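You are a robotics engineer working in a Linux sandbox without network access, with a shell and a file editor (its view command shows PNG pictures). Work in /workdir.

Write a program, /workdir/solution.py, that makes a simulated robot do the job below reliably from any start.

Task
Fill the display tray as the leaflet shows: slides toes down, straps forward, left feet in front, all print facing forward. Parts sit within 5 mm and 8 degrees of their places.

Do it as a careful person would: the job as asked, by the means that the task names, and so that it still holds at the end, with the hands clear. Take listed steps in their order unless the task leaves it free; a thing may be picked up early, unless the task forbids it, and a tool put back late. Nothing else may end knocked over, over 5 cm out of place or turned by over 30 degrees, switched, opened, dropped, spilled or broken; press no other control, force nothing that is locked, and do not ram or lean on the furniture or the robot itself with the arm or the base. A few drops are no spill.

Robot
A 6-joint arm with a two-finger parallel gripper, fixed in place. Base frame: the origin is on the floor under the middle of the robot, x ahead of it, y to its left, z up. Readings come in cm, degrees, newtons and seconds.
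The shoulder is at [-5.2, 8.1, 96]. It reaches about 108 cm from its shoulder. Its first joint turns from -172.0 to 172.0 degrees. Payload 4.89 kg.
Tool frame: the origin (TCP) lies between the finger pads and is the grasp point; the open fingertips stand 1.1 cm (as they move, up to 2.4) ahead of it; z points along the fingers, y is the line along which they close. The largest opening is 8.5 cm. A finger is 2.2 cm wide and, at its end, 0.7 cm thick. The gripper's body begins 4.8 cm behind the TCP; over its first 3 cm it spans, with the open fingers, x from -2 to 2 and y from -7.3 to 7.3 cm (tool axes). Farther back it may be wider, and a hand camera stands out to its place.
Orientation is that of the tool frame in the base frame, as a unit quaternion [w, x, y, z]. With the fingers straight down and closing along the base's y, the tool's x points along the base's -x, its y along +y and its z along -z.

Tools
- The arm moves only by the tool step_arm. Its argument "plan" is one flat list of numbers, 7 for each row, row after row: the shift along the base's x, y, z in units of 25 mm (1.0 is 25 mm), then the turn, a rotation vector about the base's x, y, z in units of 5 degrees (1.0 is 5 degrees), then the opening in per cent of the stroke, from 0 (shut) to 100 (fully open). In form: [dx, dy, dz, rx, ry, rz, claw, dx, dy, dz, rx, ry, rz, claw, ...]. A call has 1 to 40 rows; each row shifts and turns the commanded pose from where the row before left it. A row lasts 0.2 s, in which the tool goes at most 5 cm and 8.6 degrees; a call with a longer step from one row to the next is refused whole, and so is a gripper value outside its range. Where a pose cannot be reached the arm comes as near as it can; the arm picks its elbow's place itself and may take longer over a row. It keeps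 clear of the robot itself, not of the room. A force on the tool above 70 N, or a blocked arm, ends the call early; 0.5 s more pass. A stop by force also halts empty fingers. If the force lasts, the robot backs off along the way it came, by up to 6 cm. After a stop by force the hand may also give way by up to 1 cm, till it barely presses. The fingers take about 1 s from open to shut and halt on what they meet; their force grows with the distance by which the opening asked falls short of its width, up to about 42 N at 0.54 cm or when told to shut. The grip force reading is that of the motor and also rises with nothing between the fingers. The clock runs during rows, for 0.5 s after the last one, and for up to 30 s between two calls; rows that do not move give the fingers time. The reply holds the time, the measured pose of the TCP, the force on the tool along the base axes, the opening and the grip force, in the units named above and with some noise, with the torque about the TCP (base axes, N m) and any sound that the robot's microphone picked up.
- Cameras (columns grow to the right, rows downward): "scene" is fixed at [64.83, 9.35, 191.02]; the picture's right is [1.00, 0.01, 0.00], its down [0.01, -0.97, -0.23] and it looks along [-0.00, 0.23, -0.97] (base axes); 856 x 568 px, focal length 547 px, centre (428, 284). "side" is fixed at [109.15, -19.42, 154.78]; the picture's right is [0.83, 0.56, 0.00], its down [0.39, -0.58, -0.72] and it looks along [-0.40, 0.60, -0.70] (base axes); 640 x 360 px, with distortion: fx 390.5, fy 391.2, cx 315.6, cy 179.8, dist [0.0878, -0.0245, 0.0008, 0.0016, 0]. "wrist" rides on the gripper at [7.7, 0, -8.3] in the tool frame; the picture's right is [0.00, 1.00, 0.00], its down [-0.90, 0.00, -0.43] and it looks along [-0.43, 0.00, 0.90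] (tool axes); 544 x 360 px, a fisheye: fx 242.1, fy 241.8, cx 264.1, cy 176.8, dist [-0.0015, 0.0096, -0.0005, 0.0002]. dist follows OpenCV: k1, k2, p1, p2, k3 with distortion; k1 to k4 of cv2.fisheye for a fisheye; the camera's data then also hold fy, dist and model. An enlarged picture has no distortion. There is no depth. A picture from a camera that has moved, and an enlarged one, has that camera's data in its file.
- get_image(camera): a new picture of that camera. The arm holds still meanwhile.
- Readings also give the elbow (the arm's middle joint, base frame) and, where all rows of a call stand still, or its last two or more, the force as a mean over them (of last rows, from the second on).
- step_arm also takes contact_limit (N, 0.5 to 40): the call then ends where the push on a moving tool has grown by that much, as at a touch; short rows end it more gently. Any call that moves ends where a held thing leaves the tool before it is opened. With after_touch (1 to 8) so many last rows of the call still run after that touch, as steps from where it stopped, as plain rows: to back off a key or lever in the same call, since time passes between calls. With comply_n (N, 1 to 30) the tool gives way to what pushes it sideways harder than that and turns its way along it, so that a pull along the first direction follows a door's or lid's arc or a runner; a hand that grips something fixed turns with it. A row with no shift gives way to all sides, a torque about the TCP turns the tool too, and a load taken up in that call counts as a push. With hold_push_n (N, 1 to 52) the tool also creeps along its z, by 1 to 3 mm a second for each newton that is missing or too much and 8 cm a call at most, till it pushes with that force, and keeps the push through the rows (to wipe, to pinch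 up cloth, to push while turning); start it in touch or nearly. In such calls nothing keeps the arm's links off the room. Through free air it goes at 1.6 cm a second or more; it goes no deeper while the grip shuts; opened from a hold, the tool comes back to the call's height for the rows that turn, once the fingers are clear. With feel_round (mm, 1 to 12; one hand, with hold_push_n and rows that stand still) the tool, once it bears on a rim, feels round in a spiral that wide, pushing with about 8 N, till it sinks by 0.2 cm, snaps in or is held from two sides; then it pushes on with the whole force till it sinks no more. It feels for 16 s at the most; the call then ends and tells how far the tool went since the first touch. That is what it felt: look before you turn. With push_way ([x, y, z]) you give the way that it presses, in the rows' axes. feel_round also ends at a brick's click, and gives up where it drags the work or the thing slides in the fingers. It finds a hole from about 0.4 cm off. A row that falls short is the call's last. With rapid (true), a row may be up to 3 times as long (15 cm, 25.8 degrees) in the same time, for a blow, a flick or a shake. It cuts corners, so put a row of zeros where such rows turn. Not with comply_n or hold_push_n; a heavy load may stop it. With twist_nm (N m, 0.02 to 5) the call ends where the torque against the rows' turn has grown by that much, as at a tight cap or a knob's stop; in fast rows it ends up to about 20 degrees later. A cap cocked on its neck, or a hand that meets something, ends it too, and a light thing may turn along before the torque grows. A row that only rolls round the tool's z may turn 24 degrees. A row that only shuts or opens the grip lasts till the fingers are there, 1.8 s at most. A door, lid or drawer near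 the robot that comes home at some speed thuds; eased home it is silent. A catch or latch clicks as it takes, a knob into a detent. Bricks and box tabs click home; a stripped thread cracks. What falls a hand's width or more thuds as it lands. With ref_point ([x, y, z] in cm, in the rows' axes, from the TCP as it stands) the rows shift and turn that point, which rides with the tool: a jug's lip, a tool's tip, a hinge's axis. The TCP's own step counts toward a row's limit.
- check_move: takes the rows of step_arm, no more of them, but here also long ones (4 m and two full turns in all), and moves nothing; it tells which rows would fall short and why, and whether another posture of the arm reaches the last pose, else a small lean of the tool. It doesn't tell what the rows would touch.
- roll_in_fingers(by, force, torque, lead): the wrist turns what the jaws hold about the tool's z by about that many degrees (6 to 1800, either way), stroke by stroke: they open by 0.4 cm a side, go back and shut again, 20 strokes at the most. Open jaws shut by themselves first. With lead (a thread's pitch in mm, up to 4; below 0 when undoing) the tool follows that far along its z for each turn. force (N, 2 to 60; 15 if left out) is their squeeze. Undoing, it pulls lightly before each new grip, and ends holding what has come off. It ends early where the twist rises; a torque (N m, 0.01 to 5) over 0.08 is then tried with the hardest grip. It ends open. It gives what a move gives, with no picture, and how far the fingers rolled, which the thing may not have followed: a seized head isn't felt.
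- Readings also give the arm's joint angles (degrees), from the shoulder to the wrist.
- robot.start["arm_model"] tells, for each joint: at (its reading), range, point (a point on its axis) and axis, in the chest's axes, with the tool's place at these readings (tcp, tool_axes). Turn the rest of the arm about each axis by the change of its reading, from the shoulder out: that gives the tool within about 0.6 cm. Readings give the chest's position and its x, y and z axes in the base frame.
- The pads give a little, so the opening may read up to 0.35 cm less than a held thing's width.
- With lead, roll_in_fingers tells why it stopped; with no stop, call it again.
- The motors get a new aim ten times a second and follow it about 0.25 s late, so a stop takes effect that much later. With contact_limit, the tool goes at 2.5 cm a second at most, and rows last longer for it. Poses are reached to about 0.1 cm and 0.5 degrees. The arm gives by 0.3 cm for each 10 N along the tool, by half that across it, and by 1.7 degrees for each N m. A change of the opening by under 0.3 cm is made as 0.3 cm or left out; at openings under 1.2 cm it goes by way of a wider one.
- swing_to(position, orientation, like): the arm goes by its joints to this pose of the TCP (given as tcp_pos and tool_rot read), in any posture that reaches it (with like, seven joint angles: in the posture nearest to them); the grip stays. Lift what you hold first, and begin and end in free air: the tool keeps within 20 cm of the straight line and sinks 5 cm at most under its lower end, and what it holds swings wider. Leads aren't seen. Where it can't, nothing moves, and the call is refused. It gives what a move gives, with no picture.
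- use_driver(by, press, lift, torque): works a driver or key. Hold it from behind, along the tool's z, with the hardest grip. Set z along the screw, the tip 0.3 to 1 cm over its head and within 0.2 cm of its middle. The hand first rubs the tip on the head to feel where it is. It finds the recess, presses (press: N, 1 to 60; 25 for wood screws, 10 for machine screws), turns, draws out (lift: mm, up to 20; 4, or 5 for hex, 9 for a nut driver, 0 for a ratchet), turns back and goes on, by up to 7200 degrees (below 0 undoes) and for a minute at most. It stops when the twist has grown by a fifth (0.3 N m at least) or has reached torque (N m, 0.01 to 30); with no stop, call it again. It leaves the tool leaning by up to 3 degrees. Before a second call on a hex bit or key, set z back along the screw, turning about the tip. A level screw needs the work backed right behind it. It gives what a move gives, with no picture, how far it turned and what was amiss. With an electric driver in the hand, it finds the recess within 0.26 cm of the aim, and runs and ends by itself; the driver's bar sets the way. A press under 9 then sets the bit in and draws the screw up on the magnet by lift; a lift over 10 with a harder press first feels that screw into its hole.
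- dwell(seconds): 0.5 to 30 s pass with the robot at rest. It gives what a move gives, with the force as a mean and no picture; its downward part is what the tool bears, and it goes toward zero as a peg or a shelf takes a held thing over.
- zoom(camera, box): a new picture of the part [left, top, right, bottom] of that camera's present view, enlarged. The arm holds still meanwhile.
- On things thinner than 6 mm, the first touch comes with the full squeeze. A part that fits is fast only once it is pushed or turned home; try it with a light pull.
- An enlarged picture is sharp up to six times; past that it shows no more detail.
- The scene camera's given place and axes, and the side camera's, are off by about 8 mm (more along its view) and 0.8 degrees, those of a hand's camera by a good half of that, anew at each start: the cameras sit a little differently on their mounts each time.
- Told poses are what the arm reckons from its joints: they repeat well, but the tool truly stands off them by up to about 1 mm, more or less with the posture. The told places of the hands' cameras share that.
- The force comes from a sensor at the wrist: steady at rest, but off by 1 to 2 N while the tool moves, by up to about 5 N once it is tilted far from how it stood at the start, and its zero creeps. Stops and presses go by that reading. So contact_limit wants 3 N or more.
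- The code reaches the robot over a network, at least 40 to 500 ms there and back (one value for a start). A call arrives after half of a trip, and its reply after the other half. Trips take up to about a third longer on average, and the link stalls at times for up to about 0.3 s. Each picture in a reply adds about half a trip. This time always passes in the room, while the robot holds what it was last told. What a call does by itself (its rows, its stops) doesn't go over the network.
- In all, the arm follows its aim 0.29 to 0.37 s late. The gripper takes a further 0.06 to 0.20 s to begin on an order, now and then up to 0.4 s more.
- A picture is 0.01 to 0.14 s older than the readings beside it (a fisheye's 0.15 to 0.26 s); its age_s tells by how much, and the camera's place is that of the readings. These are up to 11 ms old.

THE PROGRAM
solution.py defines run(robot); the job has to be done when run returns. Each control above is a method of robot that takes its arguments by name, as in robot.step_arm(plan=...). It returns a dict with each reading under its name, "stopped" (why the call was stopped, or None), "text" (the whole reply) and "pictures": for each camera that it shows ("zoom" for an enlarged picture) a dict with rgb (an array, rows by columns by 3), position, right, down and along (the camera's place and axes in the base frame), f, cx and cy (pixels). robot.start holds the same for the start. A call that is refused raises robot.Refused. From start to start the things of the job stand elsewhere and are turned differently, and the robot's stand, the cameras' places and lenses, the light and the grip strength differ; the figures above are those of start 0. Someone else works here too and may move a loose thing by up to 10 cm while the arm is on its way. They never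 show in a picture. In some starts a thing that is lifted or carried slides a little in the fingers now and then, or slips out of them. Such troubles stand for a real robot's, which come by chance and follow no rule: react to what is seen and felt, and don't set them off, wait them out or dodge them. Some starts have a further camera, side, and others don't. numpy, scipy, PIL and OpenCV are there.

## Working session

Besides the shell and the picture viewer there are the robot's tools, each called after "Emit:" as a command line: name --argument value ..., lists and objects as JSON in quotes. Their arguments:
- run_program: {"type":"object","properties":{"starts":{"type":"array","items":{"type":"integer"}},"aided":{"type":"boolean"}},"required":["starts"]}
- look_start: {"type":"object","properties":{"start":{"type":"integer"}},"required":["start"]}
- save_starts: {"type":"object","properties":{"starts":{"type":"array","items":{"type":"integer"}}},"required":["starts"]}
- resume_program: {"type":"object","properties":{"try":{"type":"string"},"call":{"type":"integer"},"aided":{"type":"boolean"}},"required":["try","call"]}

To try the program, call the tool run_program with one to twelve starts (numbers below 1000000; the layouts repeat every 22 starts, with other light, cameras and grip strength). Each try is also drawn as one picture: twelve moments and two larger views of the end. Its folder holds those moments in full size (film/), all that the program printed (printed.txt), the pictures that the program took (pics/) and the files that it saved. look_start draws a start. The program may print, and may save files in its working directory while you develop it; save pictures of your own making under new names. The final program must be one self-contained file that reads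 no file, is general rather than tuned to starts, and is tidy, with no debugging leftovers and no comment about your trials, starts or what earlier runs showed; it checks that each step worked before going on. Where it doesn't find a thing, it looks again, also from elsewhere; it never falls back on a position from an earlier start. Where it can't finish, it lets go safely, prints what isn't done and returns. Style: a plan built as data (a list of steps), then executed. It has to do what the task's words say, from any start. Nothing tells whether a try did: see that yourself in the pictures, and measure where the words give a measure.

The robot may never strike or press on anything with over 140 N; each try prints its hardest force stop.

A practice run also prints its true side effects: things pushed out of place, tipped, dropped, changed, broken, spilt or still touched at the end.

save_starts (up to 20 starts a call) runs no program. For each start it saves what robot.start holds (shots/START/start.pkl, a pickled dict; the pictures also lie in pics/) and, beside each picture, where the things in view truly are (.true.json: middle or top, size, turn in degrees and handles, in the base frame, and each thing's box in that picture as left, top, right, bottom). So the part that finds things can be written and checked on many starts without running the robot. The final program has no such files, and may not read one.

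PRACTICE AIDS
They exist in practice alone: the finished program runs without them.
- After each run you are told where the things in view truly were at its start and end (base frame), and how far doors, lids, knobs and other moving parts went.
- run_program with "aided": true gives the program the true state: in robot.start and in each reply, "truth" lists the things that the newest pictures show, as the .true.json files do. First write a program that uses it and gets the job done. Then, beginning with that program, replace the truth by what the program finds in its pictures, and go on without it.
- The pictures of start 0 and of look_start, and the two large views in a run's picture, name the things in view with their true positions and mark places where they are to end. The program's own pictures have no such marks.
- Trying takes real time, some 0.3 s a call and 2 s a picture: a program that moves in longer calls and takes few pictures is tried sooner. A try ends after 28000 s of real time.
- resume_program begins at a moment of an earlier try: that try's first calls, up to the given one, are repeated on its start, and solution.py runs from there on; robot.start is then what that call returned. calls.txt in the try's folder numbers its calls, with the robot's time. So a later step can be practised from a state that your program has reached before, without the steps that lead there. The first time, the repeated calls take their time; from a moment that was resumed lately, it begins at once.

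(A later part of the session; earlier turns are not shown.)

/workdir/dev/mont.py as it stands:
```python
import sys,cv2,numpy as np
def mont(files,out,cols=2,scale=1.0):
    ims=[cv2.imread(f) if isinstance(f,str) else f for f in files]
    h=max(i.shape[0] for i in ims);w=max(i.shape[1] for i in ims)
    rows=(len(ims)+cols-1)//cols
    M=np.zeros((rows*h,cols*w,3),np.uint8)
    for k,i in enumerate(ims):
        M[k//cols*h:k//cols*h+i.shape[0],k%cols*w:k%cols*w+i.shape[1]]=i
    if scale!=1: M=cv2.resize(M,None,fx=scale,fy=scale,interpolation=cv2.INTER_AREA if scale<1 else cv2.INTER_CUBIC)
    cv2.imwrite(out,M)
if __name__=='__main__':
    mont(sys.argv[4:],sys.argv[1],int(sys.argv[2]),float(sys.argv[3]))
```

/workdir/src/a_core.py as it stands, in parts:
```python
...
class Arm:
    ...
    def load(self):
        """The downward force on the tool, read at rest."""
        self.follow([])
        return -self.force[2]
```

View /workdir/v/a.png

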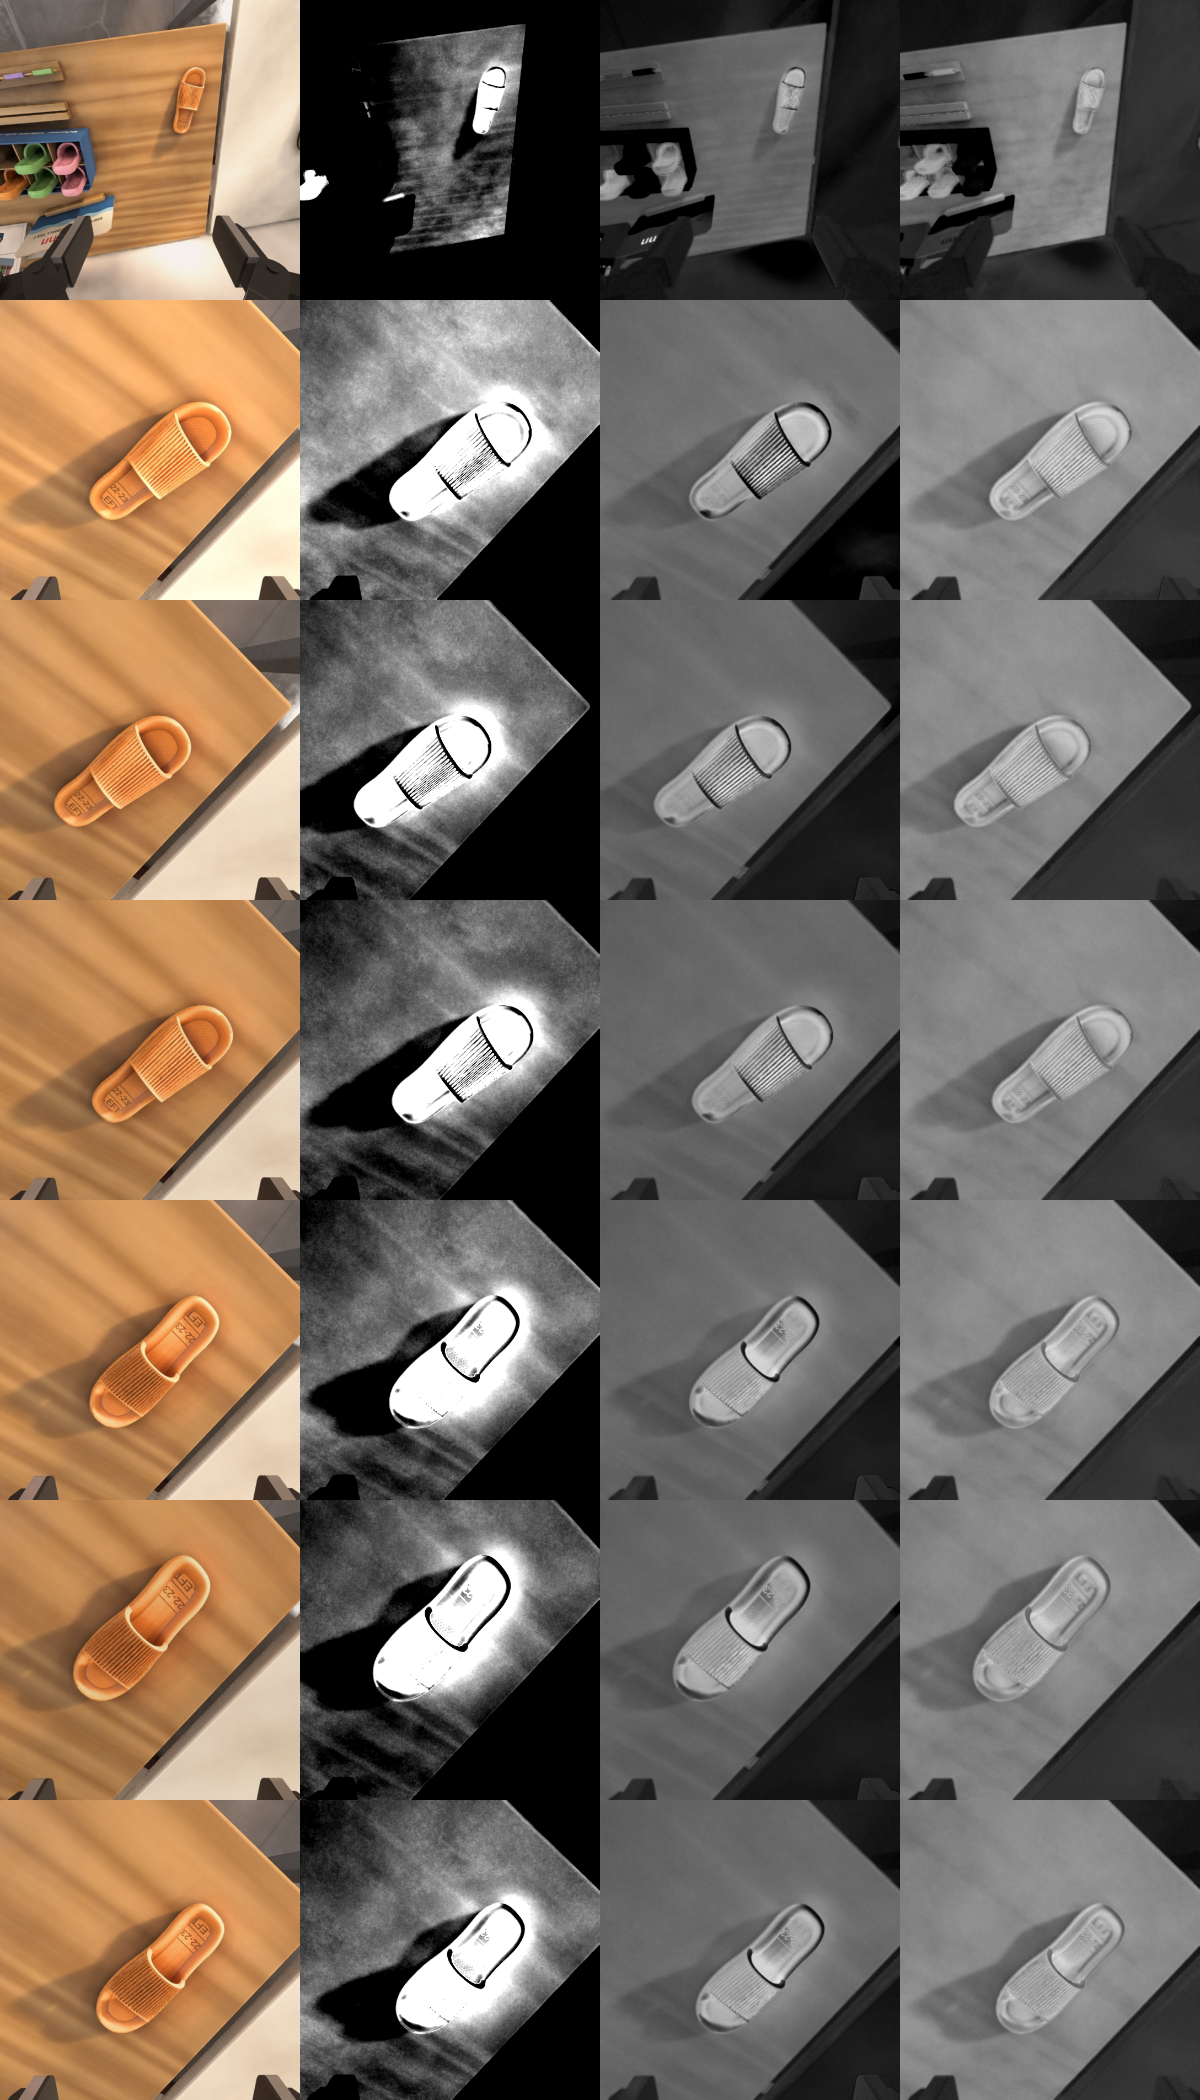

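```bash
cd /workdir && grep -v "   fit " runs/068_start274/log.txt | sed -n '/STEP.*right slide/,$p' | head -70 | cut -c1-200; echo; echo =====;  grep -v "   fit " runs/068_start238/log.txt | sed -n '/STEP header/,$p' | head -120 | cut -c1-220
```

```text
[190 387s] STEP orange right slide
[192 391s]   scan examine<find orange [(0.91, [64.1, 56.5], 145)]
[192 391s]   choose_hold take<advance heel 2
[194 399s]    MOVED orange right-f [ 68.9  61.2  76.4 -32.    0. ] from [ 63.9  56.5  76.4 -37.    0. ]
[194 399s] TROUBLE ('it has moved',) take<advance
[195 401s]   grip note_loss<recover 7.5 -> 7.52
[200 415s]   scan examine<find orange [(0.63, [67.7, 58.8], 155)]
[204 421s]   scan candidates<find orange [(0.9, [69.0, 61.1], 150), (0.59, [67.0, 58.7], 132), (0.45, [70.3, 64.9], 6)]
[206 424s]   scan examine<find orange [(0.91, [69.2, 61.4], 150)]
[206 424s] TROUBLE ('the hand has no room to take it',) choose_hold<take
[207 432s]   grip note_loss<recover 8.5 -> 8.53
[230 479s]   hunt rescue<advance at [20.9  9.4  2.5] tilt 5 true 0 err [-0.31  0.1  -0.11]
[232 490s]   scan examine<lies_well orange [(0.91, [69.1, 61.3], 150)]
[234 492s]   scan examine<find orange [(0.91, [69.1, 61.3], 150)]
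[234 492s] TROUBLE ('the hand has no room to take it',) choose_hold<take
[235 505s]   grip note_loss<recover 8.5 -> 8.53
[258 553s]   hunt rescue<advance at [20.8  9.4  2.5] tilt 3 true 0 err [-0.16  0.13 -0.14]
[260 564s]   scan examine<lies_well orange [(0.91, [69.0, 61.3], 150)]
[262 566s]   scan examine<find orange [(0.91, [69.1, 61.3], 150)]
[262 566s] TROUBLE ('the hand has no room to take it',) choose_hold<take
[263 578s]   grip note_loss<recover 8.5 -> 8.53
[286 629s]   hunt rescue<advance at [20.8  9.3  2.5] tilt 1 true 0 err [-0.1   0.15 -0.15]
[288 643s]   scan examine<lies_well orange [(0.91, [69.2, 61.6], 150)]
[290 645s]   scan examine<find orange [(0.91, [69.1, 61.3], 150)]
[290 645s] TROUBLE ('the hand has no room to take it',) choose_hold<take
[291 657s]   grip note_loss<recover 8.5 -> 8.53
[314 706s]   hunt rescue<advance at [20.8  9.4  2.6] tilt 1 true 0 err [-0.12  0.13 -0.19]
[316 719s]   scan examine<lies_well orange [(0.91, [69.1, 61.3], 150)]
[318 722s]   scan examine<find orange [(0.91, [69.1, 61.3], 150)]
[318 722s] TROUBLE ('the hand has no room to take it',) choose_hold<take
[319 733s]   grip note_loss<recover 8.5 -> 8.53
[342 783s]   hunt rescue<advance at [20.8  9.4  2.6] tilt 2 true 0 err [-0.14  0.12 -0.17]
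[344 795s]   scan examine<lies_well orange [(0.91, [69.0, 61.3], 150)]
[346 797s]   scan examine<find orange [(0.91, [69.1, 61.3], 150)]
[346 797s] TROUBLE ('the hand has no room to take it',) choose_hold<take
[347 808s]   grip note_loss<recover 8.5 -> 8.53
[370 858s]   hunt rescue<advance at [20.8  9.3  2.5] tilt 2 true 0 err [-0.15  0.13 -0.14]
[372 870s]   scan examine<lies_well orange [(0.91, [69.0, 61.3], 150)]
[374 872s]   scan examine<find orange [(0.91, [69.1, 61.3], 150)]
[374 872s] TROUBLE ('the hand has no room to take it',) choose_hold<take
[375 884s]   grip note_loss<recover 8.5 -> 8.53
[398 933s]   hunt rescue<advance at [20.8  9.3  2.5] tilt 1 true 0 err [-0.16  0.14 -0.14]
[400 945s]   scan examine<lies_well orange [(0.91, [69.1, 61.3], 150)]
[402 947s]   scan examine<find orange [(0.91, [69.1, 61.3], 150)]
[402 947s] TROUBLE ('the hand has no room to take it',) choose_hold<take
[403 960s]   grip note_loss<give_up 8.5 -> 8.53
[404 962s] FINAL -10.0-11.5/0 +41.8+0.7/0 +24.1-13.2/0 -21.0+4.3/0 -42.1+1.2/0 +17.1+7.2/0 +22.6-11.8/0 -38.6-16.5/0
[404 962s] END cpu 215 rss 327

=====
[474 1113s] STEP header
[478 1121s]   scan examine<find red [(1.11, [56.4, 67.4], -49)]
[481 1130s]   lower take<advance left 0.03 off [-0.   -0.04 -0.03 -0.13  0.21  0.09] F [-0.59  0.05  0.5 ] w 4.04
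[483 1134s]   grip seize<seize 0.0 -> 0.29
[491 1148s]    STOP row  touch [-0.6, -0.2, 1.4] w 0.29
[491 1148s]   lower feed<feed left 2.19 off [ 0.02 -0.04 -2.19 -0.09  0.05  0.13] F [-0.6 -0.2  1.4] w 0.29
[497 1157s]    STOP row  touch [-1.0, -0.3, 0.7] w 0.29
[497 1157s]   lower feed<feed left 0.73 off [ 0.05  0.01 -0.73 -0.13 -0.05  0.24] F [-1.  -0.3  0.7] w 0.29
[498 1158s]   grip let_go<put 1.8 -> 1.8
[501 1164s]    truth orange left-fo [ 52.1  53.8  81.9 134.   90. ] from [ 51.9  53.6  81.9 134.   90. ]
[503 1168s]   sits advance<_ipart header True err [ 0.13  0.09 -0.07 -0.6   0.43  0.09] true None []
[503 1168s] STEP star
[505 1172s]   scan seen<inspect red [(1.59, [41.5, 33.6], -48), (0.93, [46.0, 33.7], -48), (0.83, [38.5, 33.1], -48)]
[505 1172s]   scan seen<inspect pink [(0.09, [48.0, 34.9], -48), (0.08, [44.8, 34.2], -48), (0.03, [42.1, 35.6], -48)]
[505 1172s]   scan seen<inspect green [(0.0, [14.2, 52.1], -72), (0.0, [15.1, 49.1], -72), (0.0, [16.1, 46.1], -72)]
[505 1172s]   scan seen<inspect orange [(0.2, [34.1, 51.1], -48), (0.15, [37.5, 47.0], -54), (0.11, [51.0, 35.6], -48)]
[505 1172s]   scan seen<inspect purple [(0.0, [14.2, 52.1], -72), (0.0, [15.1, 49.1], -72), (0.0, [16.1, 46.1], -72)]
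[507 1177s]   scan examine_from<examine red [(1.41, [41.5, 33.6], -57)]
[510 1187s]   lower take<advance left 0.01 off [ 0.    0.1  -0.01  0.01 -0.26  0.16] F [-0.48 -0.48  0.36] w 2.4
[512 1190s]   grip seize<seize 0.0 -> 0.32
[514 1194s]    STOP row  4: the held thing left the tool; the commanded pose is now the me [-0.5, -0.3, 0.0] w 0.0
[514 1194s] TROUBLE ('it is not in the fingers',) follow<go
[515 1195s] TROUBLE ('it is not in the fingers',) follow<grip
[516 1196s]   grip note_loss<recover 1.5 -> 1.48
[539 1252s]   hunt rescue<advance at [ 11.  -20.4   1.5] tilt 94 true None err None
[539 1252s]   best_hold rescue<advance cost 0.54 gap 5.9 tip [0.  0.8 1.8] way [0. 1. 0.] world [-0.19  0.56 -0.81] room 1.5
[541 1267s]   load approach<rescue -1.37 w 5.88
[543 1272s] TROUBLE ('it is not in the fingers',) follow<grip
[544 1273s] TROUBLE ('it is not in the fingers',) follow<grip
[545 1275s]   grip note_loss<recover 1.5 -> 1.48
[550 1289s]   scan seen<inspect red [(0.84, [43.5, 36.2], -72), (0.63, [40.7, 35.3], -66), (0.27, [46.5, 37.8], -72)]
[550 1289s]   scan seen<inspect pink [(0.15, [43.5, 36.1], -24), (0.06, [45.4, 38.9], -72), (0.02, [39.7, 36.8], -24)]
[550 1289s]   scan seen<inspect green [(0.0, [14.2, 52.1], -72), (0.0, [15.2, 49.1], -72), (0.0, [16.1, 46.1], -72)]
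[550 1289s]   scan seen<inspect orange [(0.15, [35.3, 50.7], -60), (0.12, [36.9, 47.8], -72), (0.11, [33.4, 48.4], -60)]
[550 1289s]   scan seen<inspect purple [(0.0, [34.5, 59.3], -66), (0.0, [35.6, 56.5], -66), (0.0, [38.8, 55.8], -60)]
[552 1295s]   scan examine_from<examine red [(0.88, [43.5, 36.2], -63)]
[554 1301s]   scan seen<inspect red [(1.15, [46.9, 37.9], -66), (1.01, [43.9, 37.2], -54), (0.16, [41.1, 36.0], -48)]
[554 1301s]   scan seen<inspect pink [(0.87, [37.8, 64.7], -48), (0.62, [40.9, 64.6], -48), (0.51, [52.5, 54.5], -54)]
[554 1301s]   scan seen<inspect green [(0.73, [44.1, 58.3], -60), (0.66, [45.7, 64.1], -72), (0.36, [48.4, 58.6], -96)]
[554 1301s]   scan seen<inspect orange [(0.73, [49.4, 52.4], -48), (0.62, [41.9, 33.9], -54), (0.6, [52.2, 58.2], -96)]
[554 1301s]   scan seen<inspect purple [(0.65, [54.8, 48.1], -96), (0.28, [57.8, 47.4], -60), (0.09, [55.9, 51.0], -96)]
[556 1307s]   scan examine_from<examine red [(0.91, [46.8, 37.6], -75)]
[576 1357s]   hunt rescue<advance at [ 11.  -20.6   1.6] tilt 94 true None err None
[576 1357s]   best_hold rescue<advance cost 0.56 gap 3.4 tip [ 0.   0.6 -1.7] way [ 0.  1. -0.] world [-0.19  0.55 -0.81] room 1.3
[578 1374s]   load approach<rescue -1.44 w 3.4
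[580 1384s]   grip seize<seize 0.0 -> 3.24
[581 1385s]    STOP row  3: the held thing left the tool; the commanded pose is now the me [1.4, -1.1, 0.9] w 3.24
[581 1385s] TROUBLE ('the arm did not get through (stopped in row 3: the held thing left the tool; the commanded pose is now the measured one)',) go<rise
[582 1386s]   grip note_loss<recover 0.0 -> 3.24
[585 1393s]   rest set_down<advance [ 21.4 -18.3   0.3] z [0.97 0.23 0.  ]
[587 1403s]   lower lay<set_down left 0.12 off [-0.07  0.02 -0.12 -0.26  0.23  0.53] F [-1.01 -0.28 -0.08] w 3.24
[588 1405s]   grip open_and_leave<lay 3.4 -> 3.36
[609 1455s]   hunt rescue<advance at [ 11.1 -19.8   0.8] tilt 101 true None err None
[609 1455s] TROUBLE ('the hand has no room to take it',) best_hold<rescue
[610 1466s]   grip note_loss<recover 8.5 -> 8.52
[615 1478s]   scan seen<inspect red [(1.2, [42.1, 37.4], -90), (0.43, [38.9, 37.6], -90), (0.3, [44.6, 35.7], -72)]
[615 1478s]   scan seen<inspect pink [(0.33, [44.4, 66.2], -42), (0.26, [45.1, 36.5], -90), (0.14, [42.7, 38.5], -90)]
[615 1478s]   scan seen<inspect green [(0.53, [54.4, 62.6], -90), (0.36, [51.4, 63.0], -90), (0.33, [53.5, 65.7], -78)]
[615 1478s]   scan seen<inspect orange [(0.37, [58.2, 56.3], -90), (0.24, [35.7, 50.3], -54), (0.21, [55.4, 54.8], -60)]
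[615 1478s]   scan seen<inspect purple [(0.4, [60.9, 48.7], -54), (0.1, [62.4, 46.1], -54), (0.07, [43.2, 66.1], -48)]
[617 1483s]   scan examine_from<examine red [(1.15, [42.2, 37.3], -99)]
[619 1488s]   scan seen<inspect red [(1.22, [47.9, 37.4], -102), (1.09, [43.6, 38.1], -114), (0.1, [45.5, 40.5], -114)]
[619 1488s]   scan seen<inspect pink [(0.72, [38.3, 65.8], -108), (0.67, [41.4, 66.1], -114), (0.58, [46.9, 37.7], -102)]
[619 1488s]   scan seen<inspect green [(0.72, [43.2, 58.7], -66), (0.64, [48.3, 60.3], -114), (0.61, [52.8, 65.5], -84)]
[619 1488s]   scan seen<inspect orange [(0.68, [50.8, 58.5], -84), (0.63, [56.0, 64.3], -90), (0.61, [49.1, 52.3], -66)]
[619 1488s]   scan seen<inspect purple [(0.62, [54.4, 48.8], -102), (0.49, [57.7, 52.3], -114), (0.37, [58.9, 48.1], -114)]
[621 1494s]   scan examine_from<examine red [(0.93, [47.6, 36.8], -105)]
[641 1543s]   hunt rescue<advance at [ 11.1 -19.7   0.7] tilt 101 true None err None
[641 1543s] TROUBLE ('the hand has no room to take it',) best_hold<rescue
[642 1554s]   grip note_loss<recover 8.5 -> 8.52
[647 1567s]   scan seen<inspect red [(1.07, [42.6, 38.2], -74), (0.49, [40.6, 40.4], -80), (0.48, [46.5, 38.0], -80)]
[647 1567s]   scan seen<inspect pink [(0.64, [46.0, 65.5], -104), (0.28, [50.5, 66.3], -122), (0.27, [45.7, 37.6], -104)]
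[647 1567s]   scan seen<inspect green [(0.55, [50.2, 59.6], -104), (0.46, [54.0, 58.5], -122), (0.38, [53.6, 64.0], -92)]
[647 1567s]   scan seen<inspect orange [(0.7, [57.9, 52.1], -74), (0.64, [68.1, 55.2], -116), (0.44, [61.8, 57.2], -104)]
[647 1567s]   scan seen<inspect purple [(0.67, [64.5, 45.1], -74), (0.56, [68.0, 49.2], -122), (0.26, [67.2, 43.7], -74)]
[649 1573s]   scan examine_from<examine red [(0.85, [42.5, 37.8], -71)]
[651 1579s]   scan seen<inspect red [(1.16, [47.6, 38.0], -92), (1.09, [43.4, 38.4], -92), (0.14, [44.6, 41.2], -98)]
[651 1579s]   scan seen<inspect pink [(0.72, [38.3, 63.9], -62), (0.64, [43.2, 66.4], -74), (0.63, [46.5, 37.9], -98)]
[651 1579s]   scan seen<inspect green [(0.72, [44.1, 57.8], -62), (0.66, [49.0, 60.2], -98), (0.57, [45.6, 64.6], -50)]
[651 1579s]   scan seen<inspect orange [(0.78, [49.5, 51.8], -50), (0.6, [52.8, 56.7], -68), (0.54, [50.5, 54.7], -92)]
[651 1579s]   scan seen<inspect purple [(0.68, [55.6, 45.7], -56), (0.3, [56.9, 48.4], -50), (0.12, [53.3, 47.9], -62)]
[653 1584s]   scan examine_from<examine red [(0.82, [47.4, 37.2], -83)]
[673 1634s]   hunt rescue<advance at [ 11.1 -19.8   0.8] tilt 101 true None err None
[673 1634s]   best_hold rescue<advance cost 0.70 gap 3.4 tip [ 0.   0.1 -1.2] way [0.   0.26 0.97] world [ 0.88 -0.2  -0.44] room -0.3
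[675 1653s]   load approach<rescue 0.49 w 3.44
[676 1656s]    STOP row  touch [-1.0, -2.1, 4.9] w 3.44
[677 1657s] TROUBLE ('the fingers met something on their way to it',) approach<rescue
[678 1659s]   grip note_loss<recover 4.9 -> 4.96
[683 1675s]   scan seen<inspect red [(0.98, [42.4, 38.5], -70), (0.48, [46.6, 37.8], -100), (0.37, [40.2, 40.5], -82)]
[683 1675s]   scan seen<inspect pink [(0.54, [44.2, 66.6], -106), (0.52, [48.7, 66.7], -118), (0.37, [46.2, 64.3], -118)]
[683 1675s]   scan seen<inspect green [(0.56, [51.3, 59.4], -70), (0.43, [55.7, 59.3], -118), (0.38, [54.4, 64.5], -94)]
[683 1675s]   scan seen<inspect orange [(0.7, [58.6, 52.3], -70), (0.63, [67.1, 55.2], -112), (0.46, [62.3, 57.4], -100)]
[683 1675s]   scan seen<inspect purple [(0.66, [65.2, 45.2], -70), (0.38, [66.8, 50.1], -118), (0.28, [60.8, 45.9], -70)]
[685 1682s]   scan examine_from<examine red [(0.83, [42.7, 37.9], -67)]
[687 1687s]   scan seen<inspect red [(1.18, [46.4, 39.2], -82), (1.03, [43.4, 38.5], -94), (0.18, [44.3, 41.5], -94)]
[687 1687s]   scan seen<inspect pink [(0.72, [38.5, 63.8], -64), (0.63, [43.5, 66.4], -76), (0.57, [47.0, 38.2], -94)]
[687 1687s]   scan seen<inspect green [(0.71, [44.4, 57.7], -64), (0.66, [48.8, 60.3], -64), (0.33, [45.3, 61.0], -46)]
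[687 1687s]   scan seen<inspect orange [(0.78, [50.0, 51.5], -46), (0.52, [53.1, 56.1], -52), (0.26, [52.9, 52.5], -52)]
[687 1687s]   scan seen<inspect purple [(0.63, [55.4, 47.2], -76), (0.12, [37.1, 66.4], -46), (0.1, [42.3, 65.3], -58)]
[689 1693s]   scan examine_from<examine red [(0.81, [46.2, 37.9], -91)]
[709 1742s]   hunt rescue<advance at [ 11.5 -19.5   0.4] tilt 93 true None err None
[709 1742s]   best_hold rescue<advance cost 0.52 gap 5.9 tip [0.  0.8 1.8] way [ 0.  1. -0.] world [-0.06 -0.   -1.  ] room 0.2
[711 1760s]   load approach<rescue -0.19 w 5.92
[713 1765s]    STOP row  1: the held thing left the tool; the commanded pose is now the me [-0.9, 0.4, -0.3] w 0.0
[713 1765s] TROUBLE ('it is not in the fingers',) follow<grip
[714 1766s] TROUBLE ('it is not in the fingers',) follow<grip
[715 1768s]   grip note_loss<recover 1.5 -> 1.48
[720 1781s]   scan seen<inspect red [(1.12, [43.4, 38.7], -108), (0.45, [41.3, 40.8], -102), (0.37, [47.4, 39.2], -60)]
[720 1781s]   scan seen<inspect pink [(0.64, [47.2, 67.6], -60), (0.43, [50.2, 68.1], -60), (0.34, [44.1, 67.2], -108)]
[720 1781s]   scan seen<inspect green [(0.56, [52.4, 60.2], -66), (0.39, [56.4, 66.0], -90), (0.38, [57.4, 60.6], -108)]
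[720 1781s]   scan seen<inspect orange [(0.7, [59.6, 53.3], -78), (0.69, [64.1, 58.8], -108), (0.45, [62.9, 53.1], -108)]
[720 1781s]   scan seen<inspect purple [(0.66, [64.2, 47.0], -60), (0.28, [61.1, 46.6], -60), (0.1, [58.9, 48.9], -60)]
[722 1787s]   scan examine_from<examine red [(0.88, [43.8, 38.4], -99)]
[724 1792s]   scan seen<inspect red [(1.2, [49.9, 37.6], -108), (1.06, [46.4, 38.7], -90), (0.12, [49.1, 40.5], -102)]
[724 1792s]   scan seen<inspect pink [(0.72, [39.5, 66.7], -114), (0.45, [48.9, 38.2], -114), (0.36, [36.0, 64.9], -90)]
[724 1792s]   scan seen<inspect green [(0.53, [43.4, 67.0], -108), (0.51, [42.0, 60.1], -84), (0.49, [51.8, 64.8], -132)]
[724 1792s]   scan seen<inspect orange [(0.64, [49.7, 60.5], -120), (0.56, [49.1, 55.6], -84), (0.54, [53.3, 54.8], -114)]
[724 1792s]   scan seen<inspect purple [(0.63, [63.2, 52.8], -132), (0.57, [61.7, 58.9], -120), (0.55, [58.8, 48.6], -132)]
[726 1798s]   scan examine_from<examine red [(0.92, [49.5, 37.2], -111)]
[746 1846s]   hunt rescue<advance at [ 11.8 -18.    0.3] tilt 95 true None err None
```

View /workdir/runs/068_start274/film.png

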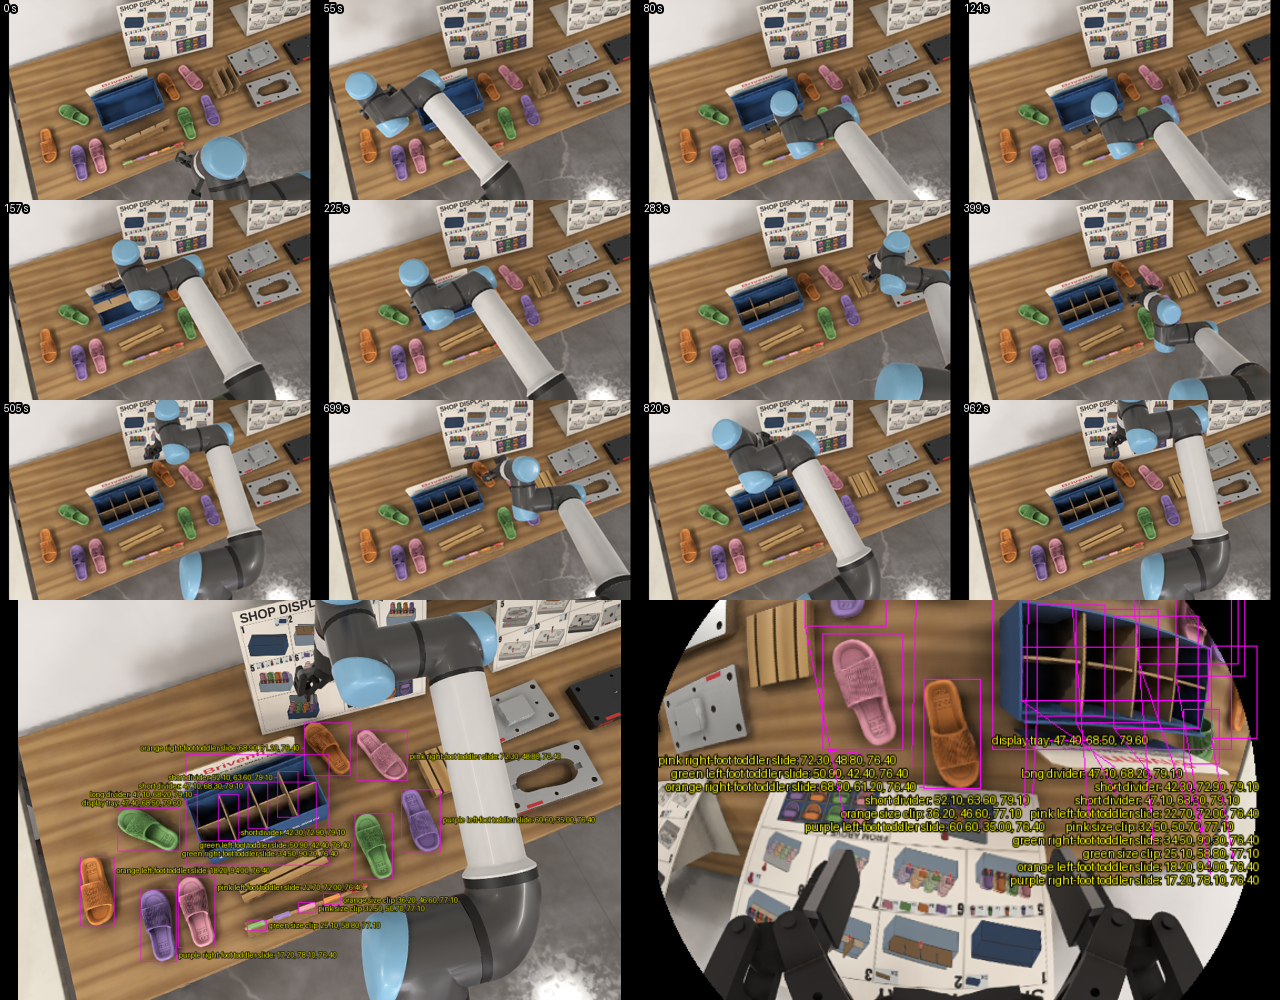

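View /workdir/runs/068_start238/film.png

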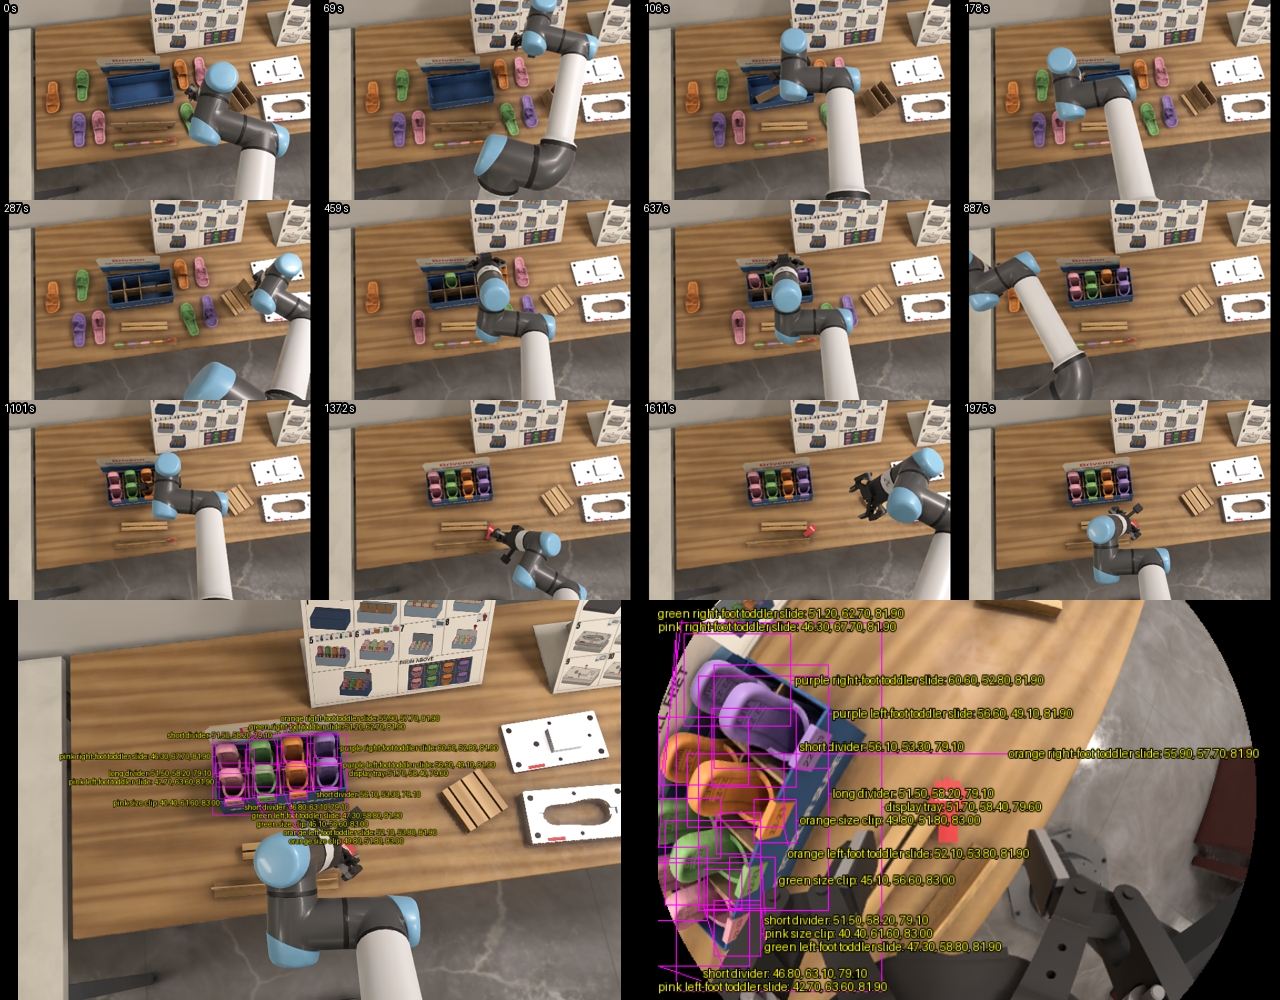

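```bash
cd /workdir && python3 - <<'E'
import pickle
D=pickle.load(open('runs/068_start238/dev.pkl','rb'))
print([(k,m['n']) for k,m in enumerate(D['views']) if m['n']>503 and m['n']<625])
E
grep -E "^\[(5[1-9][0-9]|60[0-9]) " runs/068_start238/log.txt | grep -E "fit (hunt|exam)" | cut -c1-150 | head -50
```

```text
[(142, 505), (143, 507), (144, 509), (145, 519), (146, 521), (147, 523), (148, 525), (149, 527), (150, 529), (151, 531), (152, 533), (153, 535), (154, 537), (155, 539), (156, 548), (157, 550), (158, 552), (159, 554), (160, 556), (161, 558), (162, 560), (163, 562), (164, 564), (165, 566), (166, 568), (167, 570), (168, 572), (169, 574), (170, 576), (171, 585), (172, 591), (173, 593), (174, 595), (175, 597), (176, 599), (177, 601), (178, 603), (179, 605), (180, 607), (181, 609), (182, 613), (183, 615), (184, 617), (185, 619), (186, 621), (187, 623)]
[539 1252s]   fit hunt<rescue [152, 153, 154, 155] [-0.05  0.13 -0.07  1.71  2.16  7.15] 0.85
[539 1252s]   fit hunt<rescue [152, 153, 154, 155] [-0.07  0.03 -0.28  0.3  -0.24  4.37] 0.86
[539 1252s]   fit hunt<rescue [152, 153, 154, 155] [-0.08  0.04 -0.24 -0.8   0.1  -2.26] 0.86
[539 1252s]   fit hunt<rescue [152, 153, 154, 155] [-0.04  0.03  0.29 -1.35 -1.23 -3.27] 0.18
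[539 1252s]   fit hunt<rescue [152, 153, 154, 155] [-0.36  0.47  0.19  7.45  1.57 -4.11] 0.22
[539 1252s]   fit hunt<rescue [152, 153, 154, 155] [ 0.08 -0.03 -0.24  0.81 -0.12 -2.27] 0.88
[539 1252s]   fit hunt<rescue [152, 153, 154, 155] [ 0.31 -0.14 -0.2  -9.92  2.49  7.08] 0.15
[539 1252s]   fit hunt<rescue [152, 153, 154, 155] [-0.31 -0.09  0.18  8.98 -0.2   5.87] 0.18
[552 1295s]   fit examine_from<examine [157, 158] [ 0.03 -0.17  0.    0.    0.    1.76] 0.12
[556 1307s]   fit examine_from<examine [159, 160] [-0.14  0.03  0.    0.    0.    0.66] 0.15
[576 1357s]   fit hunt<rescue [167, 168, 169, 170] [-0.02  0.03 -0.02  2.88  1.63  3.46] 0.71
[576 1357s]   fit hunt<rescue [167, 168, 169, 170] [ 0.   -0.01 -0.16  0.4  -1.08  0.1 ] 0.72
[576 1357s]   fit hunt<rescue [167, 168, 169, 170] [-0.07 -0.01 -0.17 -2.2  -0.81  0.99] 0.72
[576 1357s]   fit hunt<rescue [167, 168, 169, 170] [-0.07 -0.    0.21 -3.62 -2.47 -3.79] 0.18
[576 1357s]   fit hunt<rescue [167, 168, 169, 170] [ 0.07 -0.07  0.11  2.1   3.24 -4.88] 0.18
[576 1357s]   fit hunt<rescue [167, 168, 169, 170] [ 0.07  0.01 -0.19  2.32  0.67  1.02] 0.72
[576 1357s]   fit hunt<rescue [167, 168, 169, 170] [  0.3   -0.15  -0.16 -10.62   1.9    3.47] 0.14
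[576 1357s]   fit hunt<rescue [167, 168, 169, 170] [-0.17  0.29 -0.02 11.69 -6.15 -0.41] 0.16
[609 1455s]   fit hunt<rescue [178, 179, 180, 181] [-0.   -0.2  -0.15  3.41 -0.13 -9.54] 0.66
[609 1455s]   fit hunt<rescue [178, 179, 180, 181] [  0.09  -0.26  -0.26   3.88   1.11 -10.81] 0.69
[609 1455s]   fit hunt<rescue [178, 179, 180, 181] [-0.09  0.19 -0.2  -2.38 -1.56 -7.96] 0.81
[609 1455s]   fit hunt<rescue [178, 179, 180, 181] [-0.12 -0.26  0.44 -6.17  7.99  5.57] 0.19
[609 1455s]   fit hunt<rescue [178, 179, 180, 181] [ 0.22  0.01  0.27 -0.03 -9.31 -1.7 ] 0.18
[609 1455s]   fit hunt<rescue [178, 179, 180, 181] [ 0.09 -0.18 -0.26  1.9   1.46 -8.53] 0.68
[609 1455s]   fit hunt<rescue [178, 179, 180, 181] [ 0.4   0.15 -0.65  1.64 -1.12 -4.26] 0.11
[609 1455s]   fit hunt<rescue [178, 179, 180, 181] [-0.21  0.14 -0.53  1.61  3.38  0.94] 0.06
```

```bash
cd /workdir && python3 dev/rv.py 68 238 4 1 400 144p 152 153 154 155 167 168 170 171p 178 179 181; python3 -c "
import cv2; im=cv2.imread('v/a.png'); print(im.shape)"
```

```text
(1632, 2176, 3)
```

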